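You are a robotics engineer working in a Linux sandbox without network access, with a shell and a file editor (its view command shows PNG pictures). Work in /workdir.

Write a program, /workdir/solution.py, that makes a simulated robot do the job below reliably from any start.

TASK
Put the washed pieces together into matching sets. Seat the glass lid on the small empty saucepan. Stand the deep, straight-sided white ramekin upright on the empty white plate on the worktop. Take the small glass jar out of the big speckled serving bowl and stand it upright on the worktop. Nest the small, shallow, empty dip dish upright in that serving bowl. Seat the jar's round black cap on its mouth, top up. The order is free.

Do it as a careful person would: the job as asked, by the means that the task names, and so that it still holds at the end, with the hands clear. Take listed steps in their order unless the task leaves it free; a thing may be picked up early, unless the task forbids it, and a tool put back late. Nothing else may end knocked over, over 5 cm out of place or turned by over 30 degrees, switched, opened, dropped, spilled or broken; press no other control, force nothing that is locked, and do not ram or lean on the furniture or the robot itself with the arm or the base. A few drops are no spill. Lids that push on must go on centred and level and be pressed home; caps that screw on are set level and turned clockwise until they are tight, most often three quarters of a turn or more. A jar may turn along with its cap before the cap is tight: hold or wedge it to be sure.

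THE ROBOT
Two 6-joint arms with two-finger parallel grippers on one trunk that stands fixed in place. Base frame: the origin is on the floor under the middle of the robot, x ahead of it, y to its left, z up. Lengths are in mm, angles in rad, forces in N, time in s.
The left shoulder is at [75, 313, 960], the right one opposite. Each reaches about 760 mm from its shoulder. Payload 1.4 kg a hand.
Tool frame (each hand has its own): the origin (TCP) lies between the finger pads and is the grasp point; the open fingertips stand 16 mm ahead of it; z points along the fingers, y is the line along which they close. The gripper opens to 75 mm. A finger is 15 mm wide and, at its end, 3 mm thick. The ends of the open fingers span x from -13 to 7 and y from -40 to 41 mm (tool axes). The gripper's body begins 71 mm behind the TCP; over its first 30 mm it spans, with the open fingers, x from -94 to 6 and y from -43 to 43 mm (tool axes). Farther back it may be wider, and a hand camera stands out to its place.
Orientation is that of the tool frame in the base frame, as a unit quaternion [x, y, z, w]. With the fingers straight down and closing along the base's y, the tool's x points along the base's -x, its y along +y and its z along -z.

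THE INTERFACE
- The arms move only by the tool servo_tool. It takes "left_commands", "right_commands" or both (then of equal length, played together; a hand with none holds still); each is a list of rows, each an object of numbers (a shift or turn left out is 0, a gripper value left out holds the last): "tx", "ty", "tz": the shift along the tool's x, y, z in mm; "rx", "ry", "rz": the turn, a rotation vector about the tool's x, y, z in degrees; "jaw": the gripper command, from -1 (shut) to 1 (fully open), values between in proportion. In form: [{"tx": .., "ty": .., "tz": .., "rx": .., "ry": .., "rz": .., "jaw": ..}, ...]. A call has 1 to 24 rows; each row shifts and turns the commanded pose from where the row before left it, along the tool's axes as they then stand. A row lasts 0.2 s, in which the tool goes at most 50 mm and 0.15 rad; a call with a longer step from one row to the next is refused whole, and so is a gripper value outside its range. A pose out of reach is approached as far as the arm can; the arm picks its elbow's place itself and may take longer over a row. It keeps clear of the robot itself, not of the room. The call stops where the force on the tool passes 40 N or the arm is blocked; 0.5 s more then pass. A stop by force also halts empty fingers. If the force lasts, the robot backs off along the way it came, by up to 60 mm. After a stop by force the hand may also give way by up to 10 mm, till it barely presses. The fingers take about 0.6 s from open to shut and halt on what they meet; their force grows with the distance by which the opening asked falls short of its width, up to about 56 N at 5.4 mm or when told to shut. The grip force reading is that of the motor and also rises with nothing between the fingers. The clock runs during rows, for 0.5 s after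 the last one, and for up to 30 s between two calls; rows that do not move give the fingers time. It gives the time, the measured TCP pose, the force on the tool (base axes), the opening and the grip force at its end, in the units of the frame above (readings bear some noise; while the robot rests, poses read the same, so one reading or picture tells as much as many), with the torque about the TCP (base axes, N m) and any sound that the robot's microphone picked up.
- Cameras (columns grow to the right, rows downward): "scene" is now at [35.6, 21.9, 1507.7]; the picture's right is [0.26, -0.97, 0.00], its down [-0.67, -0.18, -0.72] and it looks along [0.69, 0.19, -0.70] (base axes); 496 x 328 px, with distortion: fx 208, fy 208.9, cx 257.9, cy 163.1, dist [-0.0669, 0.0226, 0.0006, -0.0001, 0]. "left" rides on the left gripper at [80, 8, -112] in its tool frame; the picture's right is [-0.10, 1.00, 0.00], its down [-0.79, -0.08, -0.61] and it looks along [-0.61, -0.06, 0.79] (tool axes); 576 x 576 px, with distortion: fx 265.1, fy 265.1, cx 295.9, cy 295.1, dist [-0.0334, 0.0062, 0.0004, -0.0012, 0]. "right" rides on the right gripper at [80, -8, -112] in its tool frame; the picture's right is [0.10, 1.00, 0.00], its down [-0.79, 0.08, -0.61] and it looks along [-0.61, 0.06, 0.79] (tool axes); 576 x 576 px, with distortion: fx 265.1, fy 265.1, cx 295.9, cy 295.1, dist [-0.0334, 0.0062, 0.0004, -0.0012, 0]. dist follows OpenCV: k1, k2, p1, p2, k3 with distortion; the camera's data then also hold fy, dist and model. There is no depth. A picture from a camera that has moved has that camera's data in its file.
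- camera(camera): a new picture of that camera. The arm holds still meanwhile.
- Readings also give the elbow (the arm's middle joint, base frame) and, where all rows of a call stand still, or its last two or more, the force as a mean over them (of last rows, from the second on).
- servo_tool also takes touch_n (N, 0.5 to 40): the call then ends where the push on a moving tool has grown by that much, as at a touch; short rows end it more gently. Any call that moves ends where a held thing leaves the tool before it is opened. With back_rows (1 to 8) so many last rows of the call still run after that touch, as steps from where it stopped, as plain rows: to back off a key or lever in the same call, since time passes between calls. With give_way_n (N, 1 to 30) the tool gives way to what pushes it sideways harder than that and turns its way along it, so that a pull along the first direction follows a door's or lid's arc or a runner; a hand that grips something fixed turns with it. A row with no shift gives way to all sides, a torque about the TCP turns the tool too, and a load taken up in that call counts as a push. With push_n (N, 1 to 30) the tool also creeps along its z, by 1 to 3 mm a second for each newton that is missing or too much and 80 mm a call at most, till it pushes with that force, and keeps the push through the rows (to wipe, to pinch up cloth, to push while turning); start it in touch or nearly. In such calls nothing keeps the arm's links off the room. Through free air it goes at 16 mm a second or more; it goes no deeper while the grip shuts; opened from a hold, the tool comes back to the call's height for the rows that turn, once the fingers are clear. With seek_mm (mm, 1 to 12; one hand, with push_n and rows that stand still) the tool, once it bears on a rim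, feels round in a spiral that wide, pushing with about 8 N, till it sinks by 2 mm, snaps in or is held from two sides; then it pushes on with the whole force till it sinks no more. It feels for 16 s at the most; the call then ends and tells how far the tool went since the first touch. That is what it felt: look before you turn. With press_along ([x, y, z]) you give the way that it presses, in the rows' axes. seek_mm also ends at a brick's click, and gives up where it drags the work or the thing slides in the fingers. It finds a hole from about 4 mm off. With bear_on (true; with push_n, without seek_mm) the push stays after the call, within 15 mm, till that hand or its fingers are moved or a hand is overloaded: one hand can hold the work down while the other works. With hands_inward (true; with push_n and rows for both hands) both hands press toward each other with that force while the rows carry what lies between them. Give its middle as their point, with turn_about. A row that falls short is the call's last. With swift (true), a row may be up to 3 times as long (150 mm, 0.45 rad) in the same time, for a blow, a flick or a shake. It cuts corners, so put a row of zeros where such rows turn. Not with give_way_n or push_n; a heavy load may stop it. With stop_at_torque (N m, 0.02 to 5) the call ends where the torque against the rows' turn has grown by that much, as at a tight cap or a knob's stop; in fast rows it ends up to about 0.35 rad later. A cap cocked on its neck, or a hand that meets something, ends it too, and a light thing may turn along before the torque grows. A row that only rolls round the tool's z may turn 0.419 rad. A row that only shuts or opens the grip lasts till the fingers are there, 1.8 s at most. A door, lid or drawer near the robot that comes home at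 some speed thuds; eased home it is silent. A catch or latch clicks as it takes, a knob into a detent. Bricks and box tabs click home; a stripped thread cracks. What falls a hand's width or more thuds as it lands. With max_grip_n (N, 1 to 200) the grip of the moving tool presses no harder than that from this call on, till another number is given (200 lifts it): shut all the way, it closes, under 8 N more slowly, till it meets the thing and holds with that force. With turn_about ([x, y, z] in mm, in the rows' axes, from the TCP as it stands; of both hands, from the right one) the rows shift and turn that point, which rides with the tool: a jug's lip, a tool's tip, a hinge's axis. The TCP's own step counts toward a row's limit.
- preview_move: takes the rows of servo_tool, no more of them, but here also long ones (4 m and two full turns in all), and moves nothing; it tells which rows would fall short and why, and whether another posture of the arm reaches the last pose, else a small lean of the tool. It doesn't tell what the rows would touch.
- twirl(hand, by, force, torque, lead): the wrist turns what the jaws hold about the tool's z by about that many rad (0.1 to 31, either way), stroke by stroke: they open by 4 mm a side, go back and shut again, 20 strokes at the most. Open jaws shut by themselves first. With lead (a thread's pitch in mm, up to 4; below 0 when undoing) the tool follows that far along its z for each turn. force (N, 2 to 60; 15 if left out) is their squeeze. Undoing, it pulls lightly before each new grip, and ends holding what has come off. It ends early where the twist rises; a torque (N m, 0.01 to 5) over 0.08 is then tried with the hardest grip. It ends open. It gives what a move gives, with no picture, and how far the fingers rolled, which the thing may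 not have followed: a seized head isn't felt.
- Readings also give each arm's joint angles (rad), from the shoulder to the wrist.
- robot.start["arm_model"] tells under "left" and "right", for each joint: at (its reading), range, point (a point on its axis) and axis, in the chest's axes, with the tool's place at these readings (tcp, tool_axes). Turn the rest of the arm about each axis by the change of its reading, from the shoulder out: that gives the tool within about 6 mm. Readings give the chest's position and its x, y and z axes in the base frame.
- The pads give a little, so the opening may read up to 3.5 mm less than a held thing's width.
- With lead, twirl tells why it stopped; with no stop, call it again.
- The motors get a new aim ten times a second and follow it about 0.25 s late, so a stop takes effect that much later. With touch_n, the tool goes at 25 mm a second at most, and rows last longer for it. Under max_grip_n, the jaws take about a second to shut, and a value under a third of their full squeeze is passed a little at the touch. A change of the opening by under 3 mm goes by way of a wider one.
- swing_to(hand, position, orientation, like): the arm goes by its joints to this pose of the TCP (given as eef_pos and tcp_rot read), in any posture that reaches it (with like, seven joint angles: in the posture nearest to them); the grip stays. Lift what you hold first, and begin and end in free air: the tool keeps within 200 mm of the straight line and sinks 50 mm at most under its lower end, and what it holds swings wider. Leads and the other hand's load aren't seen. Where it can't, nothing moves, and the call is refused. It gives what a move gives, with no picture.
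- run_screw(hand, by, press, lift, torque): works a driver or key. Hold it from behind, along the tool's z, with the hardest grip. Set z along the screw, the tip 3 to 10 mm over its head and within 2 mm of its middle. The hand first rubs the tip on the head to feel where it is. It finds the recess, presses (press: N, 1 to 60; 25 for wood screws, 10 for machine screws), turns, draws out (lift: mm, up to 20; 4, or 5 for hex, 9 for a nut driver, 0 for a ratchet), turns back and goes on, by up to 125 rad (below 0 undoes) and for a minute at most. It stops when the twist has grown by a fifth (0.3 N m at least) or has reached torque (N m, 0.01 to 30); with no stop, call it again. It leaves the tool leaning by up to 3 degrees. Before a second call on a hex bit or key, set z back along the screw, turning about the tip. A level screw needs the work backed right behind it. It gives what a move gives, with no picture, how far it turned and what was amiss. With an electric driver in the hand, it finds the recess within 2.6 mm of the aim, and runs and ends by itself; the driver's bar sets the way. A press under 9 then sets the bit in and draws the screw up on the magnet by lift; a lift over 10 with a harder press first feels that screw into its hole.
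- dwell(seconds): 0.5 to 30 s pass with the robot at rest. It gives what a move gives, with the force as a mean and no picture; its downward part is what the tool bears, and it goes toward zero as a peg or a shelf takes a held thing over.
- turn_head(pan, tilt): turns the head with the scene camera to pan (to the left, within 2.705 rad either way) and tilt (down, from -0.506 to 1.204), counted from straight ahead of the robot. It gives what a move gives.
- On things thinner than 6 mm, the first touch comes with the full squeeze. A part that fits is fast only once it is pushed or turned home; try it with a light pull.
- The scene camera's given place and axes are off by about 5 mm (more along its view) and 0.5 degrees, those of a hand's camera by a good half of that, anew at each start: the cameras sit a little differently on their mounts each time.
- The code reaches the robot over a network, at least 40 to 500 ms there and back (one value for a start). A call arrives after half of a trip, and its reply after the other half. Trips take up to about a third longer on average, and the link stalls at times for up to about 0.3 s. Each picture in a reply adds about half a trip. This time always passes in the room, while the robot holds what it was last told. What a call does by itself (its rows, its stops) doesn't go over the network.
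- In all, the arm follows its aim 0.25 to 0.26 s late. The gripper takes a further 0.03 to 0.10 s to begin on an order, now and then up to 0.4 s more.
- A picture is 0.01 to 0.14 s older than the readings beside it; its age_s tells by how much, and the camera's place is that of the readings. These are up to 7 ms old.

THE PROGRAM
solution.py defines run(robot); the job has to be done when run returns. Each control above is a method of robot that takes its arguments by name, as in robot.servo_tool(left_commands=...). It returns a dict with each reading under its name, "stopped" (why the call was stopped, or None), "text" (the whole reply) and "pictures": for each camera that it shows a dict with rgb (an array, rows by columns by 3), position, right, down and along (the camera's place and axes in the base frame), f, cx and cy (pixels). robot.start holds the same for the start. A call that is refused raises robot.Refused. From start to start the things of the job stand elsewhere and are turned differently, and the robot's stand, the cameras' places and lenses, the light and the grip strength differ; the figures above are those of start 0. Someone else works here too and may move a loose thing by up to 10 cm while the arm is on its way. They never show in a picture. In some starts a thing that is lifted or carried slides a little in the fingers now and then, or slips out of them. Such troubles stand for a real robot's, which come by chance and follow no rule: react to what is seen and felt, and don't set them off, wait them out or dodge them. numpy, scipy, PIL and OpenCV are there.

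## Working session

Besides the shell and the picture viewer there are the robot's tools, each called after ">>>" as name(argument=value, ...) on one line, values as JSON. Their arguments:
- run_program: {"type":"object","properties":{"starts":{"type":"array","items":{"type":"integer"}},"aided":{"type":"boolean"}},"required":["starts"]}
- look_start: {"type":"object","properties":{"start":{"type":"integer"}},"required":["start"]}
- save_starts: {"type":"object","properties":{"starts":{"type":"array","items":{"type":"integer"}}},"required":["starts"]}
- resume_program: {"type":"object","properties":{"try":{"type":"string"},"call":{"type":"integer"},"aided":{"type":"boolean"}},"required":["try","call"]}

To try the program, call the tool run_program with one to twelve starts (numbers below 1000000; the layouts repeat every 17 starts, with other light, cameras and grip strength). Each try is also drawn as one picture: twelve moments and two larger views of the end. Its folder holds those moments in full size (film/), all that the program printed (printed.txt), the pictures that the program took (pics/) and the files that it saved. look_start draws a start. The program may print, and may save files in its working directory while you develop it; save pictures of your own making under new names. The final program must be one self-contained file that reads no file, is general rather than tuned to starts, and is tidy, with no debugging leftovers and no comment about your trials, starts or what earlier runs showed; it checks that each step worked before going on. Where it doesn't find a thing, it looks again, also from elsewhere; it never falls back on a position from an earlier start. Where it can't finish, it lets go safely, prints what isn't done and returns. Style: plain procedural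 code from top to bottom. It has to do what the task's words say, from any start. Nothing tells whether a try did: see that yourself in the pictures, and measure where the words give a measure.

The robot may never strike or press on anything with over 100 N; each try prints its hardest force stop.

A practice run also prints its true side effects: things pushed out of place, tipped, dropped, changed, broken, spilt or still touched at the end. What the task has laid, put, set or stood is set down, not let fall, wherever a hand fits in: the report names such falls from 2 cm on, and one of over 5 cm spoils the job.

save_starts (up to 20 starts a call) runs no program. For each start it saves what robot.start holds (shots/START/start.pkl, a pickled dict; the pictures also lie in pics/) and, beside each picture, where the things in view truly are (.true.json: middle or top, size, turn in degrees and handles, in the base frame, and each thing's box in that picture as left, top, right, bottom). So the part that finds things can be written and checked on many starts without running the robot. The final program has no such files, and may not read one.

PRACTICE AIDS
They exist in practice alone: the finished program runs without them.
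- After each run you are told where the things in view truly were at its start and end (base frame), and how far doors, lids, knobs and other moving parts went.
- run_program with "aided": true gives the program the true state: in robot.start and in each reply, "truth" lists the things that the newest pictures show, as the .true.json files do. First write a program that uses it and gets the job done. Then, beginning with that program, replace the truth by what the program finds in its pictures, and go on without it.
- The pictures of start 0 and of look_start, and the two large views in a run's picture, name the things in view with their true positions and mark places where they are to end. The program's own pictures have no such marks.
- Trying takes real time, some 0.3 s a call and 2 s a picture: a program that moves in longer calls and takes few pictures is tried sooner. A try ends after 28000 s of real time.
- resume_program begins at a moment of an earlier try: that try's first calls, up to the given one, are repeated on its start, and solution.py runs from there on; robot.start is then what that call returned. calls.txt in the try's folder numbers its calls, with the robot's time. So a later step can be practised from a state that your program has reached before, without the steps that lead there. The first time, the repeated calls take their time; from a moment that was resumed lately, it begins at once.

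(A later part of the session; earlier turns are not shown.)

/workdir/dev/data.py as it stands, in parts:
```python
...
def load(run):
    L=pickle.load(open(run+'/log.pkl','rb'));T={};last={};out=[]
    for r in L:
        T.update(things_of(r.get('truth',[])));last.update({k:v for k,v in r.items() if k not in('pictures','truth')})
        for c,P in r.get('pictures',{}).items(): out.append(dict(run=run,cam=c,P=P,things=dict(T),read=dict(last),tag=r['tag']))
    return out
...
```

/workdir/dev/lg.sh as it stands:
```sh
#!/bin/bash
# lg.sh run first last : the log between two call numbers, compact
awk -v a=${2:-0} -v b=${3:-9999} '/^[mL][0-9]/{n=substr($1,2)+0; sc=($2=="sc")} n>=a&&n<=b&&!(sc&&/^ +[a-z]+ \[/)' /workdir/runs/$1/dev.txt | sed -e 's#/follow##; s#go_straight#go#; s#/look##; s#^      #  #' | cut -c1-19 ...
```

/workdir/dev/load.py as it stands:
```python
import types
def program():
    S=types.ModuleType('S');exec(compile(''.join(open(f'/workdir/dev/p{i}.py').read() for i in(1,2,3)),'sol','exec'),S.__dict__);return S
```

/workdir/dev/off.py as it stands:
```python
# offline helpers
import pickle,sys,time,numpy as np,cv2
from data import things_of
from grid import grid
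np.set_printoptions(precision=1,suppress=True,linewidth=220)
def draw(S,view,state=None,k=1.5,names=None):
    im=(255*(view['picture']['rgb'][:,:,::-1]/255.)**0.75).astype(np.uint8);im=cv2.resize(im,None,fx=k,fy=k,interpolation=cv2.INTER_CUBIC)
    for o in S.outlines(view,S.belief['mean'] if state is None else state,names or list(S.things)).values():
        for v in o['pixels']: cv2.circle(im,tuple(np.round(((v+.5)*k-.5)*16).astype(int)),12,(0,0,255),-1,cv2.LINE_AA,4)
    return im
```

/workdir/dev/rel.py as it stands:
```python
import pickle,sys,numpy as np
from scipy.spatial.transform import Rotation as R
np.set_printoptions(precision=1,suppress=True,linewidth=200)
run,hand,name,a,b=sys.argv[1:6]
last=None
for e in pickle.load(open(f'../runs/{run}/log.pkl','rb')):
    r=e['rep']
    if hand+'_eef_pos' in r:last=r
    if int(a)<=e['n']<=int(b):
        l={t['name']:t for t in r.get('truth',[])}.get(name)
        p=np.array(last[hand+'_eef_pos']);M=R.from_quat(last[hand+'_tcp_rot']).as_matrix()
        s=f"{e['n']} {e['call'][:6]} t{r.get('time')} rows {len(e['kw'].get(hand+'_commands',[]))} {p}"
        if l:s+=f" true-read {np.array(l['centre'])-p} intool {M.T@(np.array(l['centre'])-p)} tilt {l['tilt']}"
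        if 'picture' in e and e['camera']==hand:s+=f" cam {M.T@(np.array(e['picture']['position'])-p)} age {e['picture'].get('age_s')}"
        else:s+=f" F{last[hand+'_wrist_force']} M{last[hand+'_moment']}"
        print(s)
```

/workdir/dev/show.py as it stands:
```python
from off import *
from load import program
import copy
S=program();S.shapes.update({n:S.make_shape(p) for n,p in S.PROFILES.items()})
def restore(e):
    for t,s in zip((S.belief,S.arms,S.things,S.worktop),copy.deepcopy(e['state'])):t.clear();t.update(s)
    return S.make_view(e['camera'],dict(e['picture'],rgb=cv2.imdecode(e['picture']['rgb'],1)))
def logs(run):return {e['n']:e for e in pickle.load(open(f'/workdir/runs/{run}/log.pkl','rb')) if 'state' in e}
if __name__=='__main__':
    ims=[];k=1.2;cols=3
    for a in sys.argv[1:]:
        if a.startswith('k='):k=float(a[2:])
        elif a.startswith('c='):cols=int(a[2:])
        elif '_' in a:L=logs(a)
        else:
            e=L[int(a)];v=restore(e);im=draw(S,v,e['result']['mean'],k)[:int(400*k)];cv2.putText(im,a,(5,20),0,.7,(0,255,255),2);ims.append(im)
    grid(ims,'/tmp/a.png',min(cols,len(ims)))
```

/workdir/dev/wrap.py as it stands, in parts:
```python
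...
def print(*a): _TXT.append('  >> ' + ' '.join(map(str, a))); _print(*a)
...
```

```bash
cd /workdir/dev; ./lg.sh 017_start20 0 9999 | grep -e turn_cap -e '!!' -e 'tighten/pinch' -e 'L.*tighten' | sed 's/tighten.//; s/gain [^|]*|//' | cut -c1-170
```

```text
L193 ri inspect/look d1/0.2 cap* 0.79/51  cap [416.9 29.1 980.0] t1.7 err[-3.0 4.3 0.3] tt0 yaw -74.0 -40.0 z986.0
L197 ri straddle/look d5/0.1 jar* 0.71/145  jar [414.9 28.5 901.2] t0.6 err[-4.7 3.6 1.2] tt0 yaw -74.0 -40.0 z986.0
m200 t478 r pinch/set_fingers [410 25 927] short[-1.9 -1.3 -1.8] F[-1 0 1] o58.1/58 M-0.05
L204 le inspect/look d3/0.5 cap* 0.70/55  cap [418.0 28.2 980.1] t1.5 err[-1.9 4.3 0.3] tt0 yaw -74.0 -40.0 z986.0
L208 le straddle/look d1/0.2 cap* 0.69/58  cap [418.0 28.2 980.0] t1.3 err[-1.9 4.3 0.3] tt0 yaw -74.0 -40.0 z986.0
L211 le straddle/look d1/0.1 cap* 0.68/62  cap [417.8 28.0 980.0] t1.0 err[-3.1 4.0 0.3] tt0 yaw -74.0 -40.0 z986.0
m214 t512 l pinch/set_fingers [412 28 993] short[-0.3 -1.2 0.1] F[-4 5 -0] o49.6/58 M-0.09
m215 t517 l turn_cap [417 34 992] short[3.2 -1.4 4.7] F[-5 2 0] o49.6/57 M0.09
L220 le look d1/0.1 cap* 0.71/62  cap [417.6 28.1 979.5] t0.7 err[-3.3 4.1 0.7] tt0 yaw -148.0 -41.0 z985.0
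m222 t533 l pinch/set_fingers [412 28 994] short[-0.5 -1.5 1.7] F[-1 3 0] o49.3/58 M-0.09
m223 t539 l turn_cap [417 35 993] short[3.1 -0.6 4.2] F[-5 2 0] o49.3/58 M0.13
L228 le look d1/0.1 cap* 0.70/62  cap [417.5 28.7 978.8] t0.5 err[-3.5 3.7 1.0] tt0 yaw 138.0 -41.0 z984.0
m231 t557 l pinch/set_fingers [412 29 990] short[0.0 -1.6 -1.7] F[2 -2 4] o49.3/58 M-0.03
m232 t564 l turn_cap [417 34 988] short[3.0 -0.8 3.8] F[-6 1 0] o49.3/58 M0.09
L237 le look d0/0.1 cap* 0.68/61  cap [417.2 28.6 978.3] t0.4 err[-3.7 3.6 0.5] tt0 yaw 63.0 -41.0 z984.0
m239 t580 l pinch/set_fingers [411 29 992] short[-1.0 -1.5 1.2] F[-2 3 -1] o49.0/58 M-0.06
m240 t585 l turn_cap [423 28 991] short[9.9 -8.6 4.5] F[-5 -3 1] o49.6/58 M1.61
L245 le look d0/0.1 cap* 0.71/59  cap [422.7 24.2 977.8] t0.6 err[-3.3 3.2 1.1] tt1 yaw 10.0 -46.0 z983.0
m247 t602 l pinch/set_fingers [415 25 990] short[-2.0 -0.5 -0.4] F[-2 3 0] o49.0/58 M-0.03
m248 t608 l turn_cap [426 26 991] short[6.5 -6.8 6.0] F[-5 -3 0] o49.6/58 M1.62
L259 ri inspect/look d3/0.3 cap* 0.74/54  cap [421.6 23.5 976.7] t0.8 err[-3.4 4.5 -0.1] tt0 yaw 10.0 -46.0 z983.0
```

```bash
cd /workdir/dev; python - <<'E'
import pickle
L=pickle.load(open('/workdir/runs/017_start31/log.pkl','rb'))
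for e in L:
    if e['n'] in(238,):
        print([l[:200] for l in e['rep']['text'].split('\n') if not l.startswith(('left','chest','head'))],e['rep']['stopped'],{k:v for k,v in e['kw'].items() if 'comm' not in k})
        for r in e['kw']['right_commands'][:4]+e['kw']['right_commands'][-3:]:print({k:round(v,1) for k,v in r.items()})
        print(len(e['kw']['right_commands']))
E
./lg.sh 017_start0 0 60 | grep -v -e settle | sed 's/move.//' | cut -c1-200
```

```text
['time: 484.9', 'right_eef_pos: [404.6, -118.5, 994.8]', 'right_tcp_rot: [-0.223, 0.939, 0.028, 0.26]', 'right_wrist_force: [3.4, -7.1, 5.6]', 'right_moment: [0.77, 0.56, 1.96]', 'right_opening: 49.2', 'right_grip_force: 58.9', 'right_joint angles: [0.52, 0.134, 0.0, 1.663, 0.82, 1.66, 0.028]', 'right_elbow: [107.8, -272.0, 1221.9]', "right joints allow a turn about the tool's z of: [0.873, -2.269]"] None {'stop_at_torque': 0.3}
{'tx': 1.6, 'ty': -0.1, 'tz': 2.8, 'rx': -0.4, 'ry': 0.2, 'rz': 0.2}
{'tx': 3.5, 'ty': 1.5, 'tz': 5.0, 'rx': -0.9, 'ry': 0.4, 'rz': 0.5}
{'tx': -3.3, 'ty': 0.7, 'tz': -3.2, 'rx': 0.9, 'ry': 0.0, 'rz': -0.0}
{'tx': -0.3, 'ty': 0.7, 'tz': 0.2, 'rx': 1.5, 'ry': 0.2, 'rz': 2.6}
{'tx': -0.1, 'ty': 0.4, 'tz': -0.1, 'rx': 2.1, 'ry': 0.1, 'rz': 3.5}
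{'tx': -0.1, 'ty': 0.2, 'tz': -0.0, 'rx': 1.0, 'ry': -0.0, 'rz': 1.8}
{'tx': 0.0, 'ty': 0.0, 'tz': 0.0, 'rx': 0.0, 'ry': 0.0, 'rz': 0.0}
21
m1 t4 l leave_start [229 559 1078] short[-0.9 -1.3 -1.5] F[1 1 1] o75.0/0
m2 t8 r leave_start [228 -561 1078] short[-2.1 -0.7 -2.0] F[-2 3 -3] o75.0/0
L3 sc search/search_scene/search_scene d2/0.0 bow 0.78/87 pla 0.78/32 pan 0.65/66 lid 0.54/104 jar 0.59/31 cap 0.84/12 ram 0.61/56 dis 0.76/42
m4 t15 l find_grasp/inspect/travel [268 623 1212] short[-1.5 1.6 -0.4] F[-0 -2 -5] o75.0/0
m5 t18 l find_grasp/inspect/travel [429 319 1181] short[-0.7 -3.4 2.3] F[3 1 4] o75.0/0
m6 t22 l find_grasp/inspect/travel [431 322 1036] short[1.0 -0.1 0.9] F[4 0 3] o75.0/0
L8 le find_grasp/inspect/look d9/4.0 lid* 0.72/275 gain [116] MOVED | lid [482.0 332.9 900.0] t0.0 err[4.0 5.9 -0.0] tt0
m9 t28 l pick_up/straddle/travel [477 334 993] short[-0.9 1.7 0.3] F[1 1 1] o75.0/0
m10 t29 l pick_up/straddle/go [478 333 981] short[-0.0 0.4 0.1] F[0 1 2] o75.0/0
L12 le pick_up/straddle/look d3/0.4 lid* 0.68/349 gain [1] | lid [482.3 333.4 900.0] t0.0 err[4.3 6.4 -0.0] tt0
m15 t37 l pick_up/straddle/go [481 333 956] short[2.8 0.3 3.8] F[-0 0 3] o75.0/0
L17 le pick_up/straddle/look d1/0.2 lid* 0.65/421 gain [0] | lid [482.1 333.3 900.0] t0.0 err[4.1 6.3 0.0] tt0
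m19 t44 l pick_up/pinch/set_fingers [478 334 951] short[0.4 0.7 -0.8] F[0 0 2] o40.0/56
m20 t47 l pick_up/go [475 333 983] short[-3.1 -0.8 -3.7] F[0 1 -5] o40.0/56
L22 le pick_up/look d1/0.3 pla 0.44/67 lid* 0.61/398 gain [-2] | lid [477.0 333.4 931.0] t1.6 err[3.9 7.2 1.0] tt2
  !! call 23 stopped in row 8 (left hand): the held thing left the tool; the commanded pose is now the measured one ['stopped in row 8 (left hand): the held thing left the tool; the commande
m23 t52 l set_down/travel [483 333 1067] short[9.1 0.7 12.7] F[0 0 2] o0.0/27
  >> Setback: the left arm stopped: stopped in row 8 (left hand): the held thing left the tool; the commanded pose is now the measured one.
m25 t54 l recover/free_hand/release [483 333 1067] short[9.1 0.7 12.7] F[0 -0 1] o0.0/27
m26 t57 l recover/free_hand/release/set_fingers [483 333 1067] short[9.0 1.5 12.7] F[1 -0 0] o75.0/0
m27 t58 l recover/free_hand/rise [483 333 1075] short[-0.3 -0.0 -1.7] F[-3 -0 -3] o75.0/0
m28 t62 l recover/park/travel [232 560 1079] short[2.2 0.4 -1.5] F[-1 -2 -2] o75.0/0
L29 sc search/search_scene/search_scene d1/0.0 bow 0.78/87 pla 0.78/32 pan 0.65/66 jar 0.59/30 cap 0.83/12 ram 0.61/53 dis 0.77/42 lid 0.58/104
m30 t66 l find_grasp/inspect/travel [426 318 1038] short[-1.7 1.1 2.8] F[3 1 0] o75.0/0
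L32 le find_grasp/inspect/look d1/0.2 lid* 0.72/318 gain [7] | lid [478.0 330.4 900.0] t0.0 err[3.0 6.4 -0.0] tt0
m33 t71 l pick_up/straddle/travel [474 330 992] short[0.2 0.0 -0.6] F[-1 -1 2] o75.0/0
m34 t73 l pick_up/straddle/go [473 331 982] short[-0.1 0.4 1.1] F[1 -0 2] o75.0/0
L36 le pick_up/straddle/look d1/0.2 lid* 0.71/338 gain [-0] | lid [478.5 330.6 900.0] t0.0 err[3.5 6.6 -0.0] tt0
m37 t78 l pick_up/straddle/go [474 330 951] short[0.1 -1.0 -1.1] F[0 1 2] o75.0/0
L39 le pick_up/straddle/look d0/0.1 lid* 0.65/411 gain [-0] | lid [478.2 330.7 900.0] t0.0 err[3.2 6.7 0.0] tt0
m40 t83 l pick_up/pinch/set_fingers [474 330 951] short[0.1 -0.7 -1.1] F[-1 0 2] o40.0/56
m41 t86 l pick_up/go [470 329 981] short[-3.5 -0.6 -4.9] F[1 0 -6] o40.0/56
L43 le pick_up/look d1/0.1 lid* 0.61/397 gain [-1] | lid [473.0 329.9 930.0] t1.4 err[2.7 6.8 -0.0] tt1
m44 t91 l set_down/travel [471 329 1054] short[1.1 0.0 1.3] F[2 -0 -5] o40.0/56
m45 t95 l set_down/travel [628 334 1081] short[-1.6 2.0 -0.5] F[-7 1 -6] o39.8/55
L47 le set_down/look d1/0.2 pan* 0.45/40 lid* 0.62/399 gain [116 56] MOVED | lid [632.1 335.7 1027.3] t2.6 err[2.1 7.4 4.2] tt2 | pan [688.2 337.5 900.0] t0.0 err[2.2 8.5 -2.2] tt0
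m48 t101 l set_down/travel [681 336 1102] short[0.4 -0.6 18.3] F[3 -2 2] o39.8/55
m49 t104 l set_down/go [685 337 1048] short[0.9 -0.6 -6.6] F[2 -1 -2] o39.8/55
L52 le set_down/look d2/0.1 pan* 0.32/122 lid* 0.65/398 gain [-0 19] MOVED | lid [688.3 337.7 996.5] t0.8 err[5.7 7.7 6.5] tt1 | pan [692.8 336.6 900.0] t0.0 err[6.8 7.6 -2.2] tt0
  >> Setback: the pan is not where it was thought to be.
m54 t112 l recover/free_hand/put_aside/travel [681 338 1060] short[-3.4 -0.1 -10.0] F[-6 0 -6] o39.8/55
m55 t117 l recover/free_hand/put_aside/travel [477 331 1075] short[3.1 1.0 5.1] F[3 -0 -1] o39.6/53
m56 t120 l recover/free_hand/put_aside/travel [474 329 1000] short[-0.4 -0.5 2.3] F[0 0 -0] o39.6/53
m57 t124 l recover/free_hand/put_aside/lower/go [477 330 959] short[3.2 0.2 5.6] F[-1 -1 1] o39.6/53
m58 t126 l recover/free_hand/put_aside/lower/lean_down [477 329 958] short[3.5 -0.4 5.9] F[0 -1 1] o39.6/53
m59 t128 l recover/free_hand/put_aside/lower/lean_down [477 331 958] short[3.3 1.4 6.0] F[2 -1 3] o39.6/53
m60 t129 l recover/free_hand/put_aside/lower/lean_down [477 330 957] short[3.5 -0.6 5.4] F[-1 -0 3] o39.6/53
```

```bash
cd /workdir/dev; export OMP_NUM_THREADS=1; python show.py k=1.1 017_start0 43 47 52; python rel.py 017_start0 left 'small saucepan lid' 39 56 | grep -o '^[0-9]* [a-z]*\|true-read.*tilt [0-9]*' | paste - - | awk 'NR%2==1'; ./lg.sh 017_start0 61 140 | grep -e '^L.*set_down' -e '>>' | sed 's/move.//' | cut -c1-200
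```

```text
39 camera	true-read [-1.   2.9 -8.5] intool [7.6 2.8 4.1] tilt 0
41 servo	true-read [-1.1  1.9 -8.9] intool [7.9 1.8 4.3] tilt 1
43 camera	true-read [-1.2  2.  -9.1] intool [8.1 1.9 4.4] tilt 1
45 servo	true-read [ -2.7   4.5 -11.5] intool [11.   4.5  4.4] tilt 2
47 camera	true-read [ -1.8   4.5 -11.6] intool [10.5  4.4  5.2] tilt 2
49 servo	true-read [ -2.4   0.  -12.6] intool [11.8  0.7  5. ] tilt 1
51 dwell	true-read [ -3.7   4.  -13. ] intool [12.6  4.6  4.4] tilt 1
53 dwell	true-read [ -3.7   3.1 -13. ] intool [12.6  3.7  4.4] tilt 1
55 servo	true-read [ -2.2   1.5 -12.5] intool [11.5  2.   5.3] tilt 4
L87 le set_down/look d3/0.2 lid* 0.61/396 pan* 0.61/84 gain [5 3] | lid [634.6 329.3 1033.4] t0.3 err[4.5 6.4 2.4] tt0 | pan [690.7 335.8 900.0] t0.0 err[4.8 6.8 -2.1] tt0
L91 le set_down/look d1/0.0 lid* 0.66/396 pan* 0.37/128 gain [1 12] MOVED | lid [690.9 337.2 999.7] t0.3 err[7.0 6.2 4.7] tt1 | pan [692.9 335.5 900.0] t0.0 err[6.9 6.5 -2.1] tt0
  >> Setback: the pan is not where it was thought to be.
```

View /tmp/a.png

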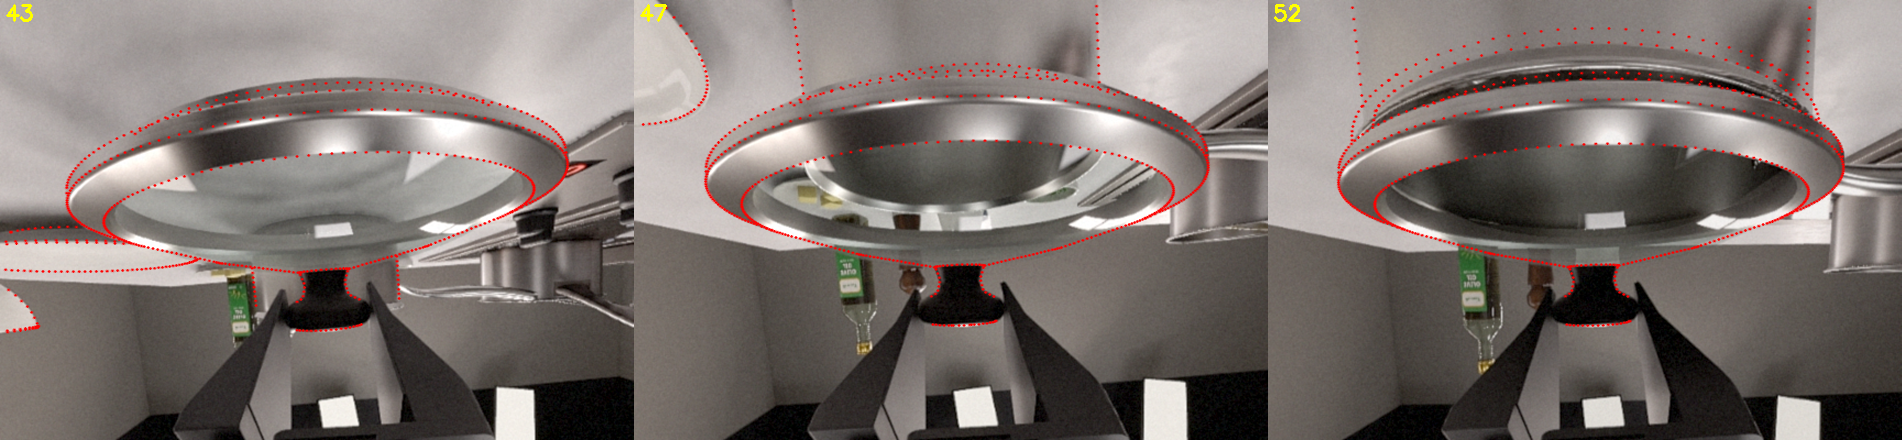

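```bash
cd /workdir/dev; f(){ ./lg.sh $1 $2 $3 | sed 's/move.//; s/recover.free_hand/rec/; s/stopped in row.*//; s/gain [^|]*|//' | cut -c1-${4:-150}; }; grep -n '>>' ../runs/017_start0/dev.txt | cut -c1-70; for n in $(grep -B3 '>> Setback: the jar is not' ../runs/017_start0/dev.txt | grep -o '^L[0-9]*' | tail -1 | tr -d L); do f 017_start0 $((n-14)) $((n+1)); done; echo; ./lg.sh 017_start10 0 9999 | grep -e '^L.*set_down' -e '>>' -e '!!' | sed 's/move.//; s/stopped in row.*//' | cut -c1-200 | head -40
```

```text
29:  >> Setback: the left arm stopped: stopped in row 8 (left hand): t
60:  >> Setback: the pan is not where it was thought to be.
101:  >> Setback: the pan is not where it was thought to be.
336:  >> Setback: the right arm stopped: stopped in row 10 (right hand
425:  >> Setback: the jar is not where it was thought to be.
890:  >> Setback: the left arm stopped: stopped in row 18 (left hand):
999:  >> Setback: the pan is not where it was thought to be.
1287:  >> Setback: the left arm stopped: stopped in row 18 (left hand)
1378:  >> Not done: lid, jar, cap, screwing.
m278 t606 r search/travel [521 -156 1066] short[0.6 3.1 0.2] F[2 -1 2] o74.8/0
L280 ri search/look d1/0.2 bow 0.68/242 pla 0.78/49 ram 0.67/90 dis 0.63/25
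  bowl [634.8 -126.0 900.4] t0.1 err[4.7 -1.0 0.9] tt0
  plate [636.1 96.1 899.9] t0.1 err[6.1 1.1 -0.1] tt0
  cap [454.7 141.7 899.8] t0.0 err[4.7 1.7 0.0] tt0
  ramekin [637.8 94.0 905.2] t2.1 err[5.6 0.9 -0.8] tt0
  dish [413.5 -133.9 900.0] t0.1 err[3.5 0.1 -0.0] tt0
  lid [481.4 327.9 900.1] t0.2 err[4.3 2.8 0.1] tt0
  jar [369.4 -121.1 900.0] t0.0 err[-261.6 -2.1 -7.0] tt0
m283 t614 r search/park/travel [228 -559 1076] short[-1.5 0.6 -3.5] F[2 -2 3] o74.8/0
m284 t619 l search/travel [511 143 1067] short[2.4 -0.3 1.9] F[2 -1 2] o74.4/0
L286 le search/look d3/0.2 bow 0.67/134 pla 0.72/97 cap 0.78/25 ram 0.58/123 dis 0.76/10 lid 0.74/58
  bowl [634.8 -126.0 900.4] t0.1 err[4.7 -1.0 0.9] tt0
  plate [636.1 96.0 899.9] t0.1 err[6.1 1.0 -0.1] tt0
  cap [454.7 141.6 899.8] t0.0 err[4.7 1.6 0.0] tt0
  ramekin [637.8 93.9 905.2] t2.0 err[5.6 0.8 -0.9] tt0
  dish [413.5 -134.0 900.0] t0.1 err[3.5 0.0 -0.0] tt0
  lid [481.5 327.9 900.1] t0.2 err[4.4 2.8 0.1] tt0
  jar [369.4 -121.1 900.0] t0.0 err[-261.6 -2.1 -7.0] tt0
m289 t628 l search/park/travel [228 557 1074] short[-2.5 -3.3 -6.4] F[4 3 2] o74.4/0
m290 t633 r find_grasp/inspect/travel [354 -137 1070] short[0.5 -0.1 -0.4] F[0 -1 0] o74.8/0
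L292 ri find_grasp/inspect/look d4/0.6 jar* 0.36/140  jar [367.3 -164.7 899.9] t0.0 err[-263.7 -45.7 -7.1] tt0
  >> Setback: the jar is not where it was thought to be.

  !! call 16 
  >> Setback: the left arm stopped: 
  >> Setback: the lid is not where it was thought to be.
L54 le set_down/look d8/0.5 pan* 0.71/156 lid* 0.73/252 gain [2 1] | lid [677.9 42.2 1050.3] t4.9 err[-5.3 -6.8 -0.8] tt4 | pan [729.3 12.5 900.1] t0.0 err[-0.7 -15.5 -2.0] tt0
L58 le set_down/look d0/0.0 pan* 0.27/62 lid* 0.71/91 gain [6 -2] MOVED | lid [728.3 12.1 999.6] t0.6 err[-6.4 -6.9 -2.4] tt1 | pan [730.1 12.5 900.1] t0.0 err[0.1 -15.5 -2.0] tt0
  >> Setback: the pan is not where it was thought to be.
L88 le set_down/look d4/0.6 lid* 0.72/276 pan* 0.61/222 gain [1 13] | lid [678.0 42.1 1043.5] t1.0 err[-5.5 -6.8 -1.5] tt1 | pan [728.7 18.7 900.0] t0.0 err[-1.2 -9.3 -2.2] tt0
L94 le set_down/look d2/0.1 lid* 0.66/116 pan* 0.58/82 gain [-10 -20] | lid [728.0 17.5 1000.2] t0.1 err[-7.0 -5.5 -1.8] tt1 | pan [728.8 18.5 900.0] t0.0 err[-1.2 -9.5 -2.2] tt0
L98 le set_down/look d0/0.1 lid* 0.22/114 pan* 0.40/106 gain [1 19] MOVED | lid [731.1 18.4 988.3] t1.2 err[-7.4 -5.4 -4.7] tt1 | pan [734.8 14.6 900.0] t0.0 err[4.8 -13.5 -2.2] tt0
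  >> Setback: the lid is not where it was thought to be.
L135 ri set_down/look d4/0.3 pla* 0.64/92 ram* 0.73/184 gain [-1 -0] | ramekin [676.2 -210.2 954.0] t0.4 err[0.1 -8.4 0.0] tt1 | plate [681.9 -213.1 899.8] t0.0 err[1.9 -8.1 -0.2] tt0
L139 ri set_down/look d1/0.2 pla* 0.71/102 ram* 0.68/184 gain [1 -1] | ramekin [683.2 -214.0 926.4] t0.4 err[-1.9 -9.0 0.4] tt0 | plate [680.1 -214.2 899.8] t0.1 err[0.1 -9.2 -0.2] tt0
L143 ri set_down/look d2/0.1 pla* 0.70/118 ram* 0.68/184 gain [-0 3] | ramekin [679.5 -214.9 906.9] t0.2 err[-2.4 -8.9 -0.1] tt1 | plate [679.5 -214.2 899.8] t0.1 err[-0.5 -9.2 -0.2] tt
L149 ri set_down/inspect/look d3/0.3 ram* 0.57/179 gain [1] | ramekin [680.8 -216.4 905.7] t0.9 err[-0.1 -10.1 -0.4] tt0
L176 ri set_down/look d4/0.5 jar* 0.65/143 gain [5] | jar [463.8 -111.2 946.1] t0.7 err[-2.7 -7.0 1.1] tt1
L180 ri set_down/look d1/0.2 jar* 0.65/143 gain [-0] | jar [467.5 -104.3 920.0] t0.1 err[-2.5 -6.4 1.0] tt1
L184 ri set_down/look d0/0.2 jar* 0.65/144 gain [0] | jar [467.9 -104.1 901.4] t0.2 err[-2.3 -7.2 1.4] tt0
L190 ri set_down/inspect/look d2/0.4 jar* 0.64/145 gain [-0] | jar [467.7 -104.6 900.5] t0.1 err[-2.2 -7.6 0.5] tt0
L210 ri set_down/look d1/0.2 bow* 0.62/263 dis* 0.64/167 gain [7 -0] | dish [620.4 -437.4 1013.5] t7.0 err[-4.3 -10.2 0.4] tt7 | bowl [674.2 -435.8 900.3] t0.1 err[-5.9 -10.8 0.8] tt0
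L214 ri set_down/look d1/0.3 bow* 0.65/327 dis* 0.65/62 gain [4 1] | dish [670.5 -445.7 927.8] t6.7 err[-3.0 -11.4 -0.4] tt7 | bowl [675.0 -436.0 900.4] t0.1 err[-5.0 -11.0 0.9] tt0
L218 ri set_down/look d3/0.1 bow* 0.68/115 gain [-1 -4] | dish [671.2 -445.6 907.6] t7.2 err[-4.3 -10.4 -1.5] tt6 | bowl [673.7 -436.2 900.4] t0.1 err[-6.4 -11.1 0.9] tt0
L225 ri set_down/inspect/look d1/0.2 dis* 0.70/84 gain [-1] | dish [670.5 -446.1 905.6] t0.6 err[-2.6 -10.2 -1.4] tt0
L248 ri set_down/look d1/0.5 jar* 0.63/159 cap* 0.80/26 gain [1 0] | cap [467.2 -105.0 1022.1] t0.4 err[-2.8 -6.0 0.3] tt0 | jar [465.8 -104.5 900.5] t0.1 err[-4.2 -7.6 0.5] tt0
L252 ri set_down/look d1/0.1 jar* 0.62/147 cap* 0.80/26 gain [0 1] | cap [465.9 -103.9 994.2] t0.2 err[-2.1 -5.9 -0.6] tt0 | jar [465.8 -104.5 900.5] t0.1 err[-4.1 -7.6 0.5] tt0
L257 ri set_down/look d1/0.2 jar* 0.55/127 cap* 0.77/26 gain [0 8] | cap [465.4 -104.0 979.7] t0.3 err[-2.7 -6.0 -0.1] tt0 | jar [465.4 -104.6 900.6] t0.1 err[-2.6 -6.6 0.6] tt0
L263 ri set_down/inspect/look d1/0.3 bow 0.40/13 cap* 0.75/48 gain [-0] | cap [466.0 -104.2 978.6] t1.2 err[-1.9 -6.1 -1.2] tt0
  !! call 329 
  >> Setback: the right arm stopped: 
L363 ri set_down/look d1/0.2 jar* 0.43/106 cap* 0.73/27 gain [-0 2] MOVED | cap [455.5 -115.4 1024.5] t0.4 err[-5.5 -7.4 2.8] tt0 | jar [481.4 -108.2 900.1] t0.0 err[20.5 -0.2 -44.9] tt
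  >> Setback: the jar is not where it was thought to be.
  !! call 367 
  >> Setback on the way back: the right arm stopped: 
  >> Setback: the jar is not where it was thought to be.
  >> Setback: no hand can bring the jar to its place.
  >> Not done: lid, jar, cap, screwing.
```

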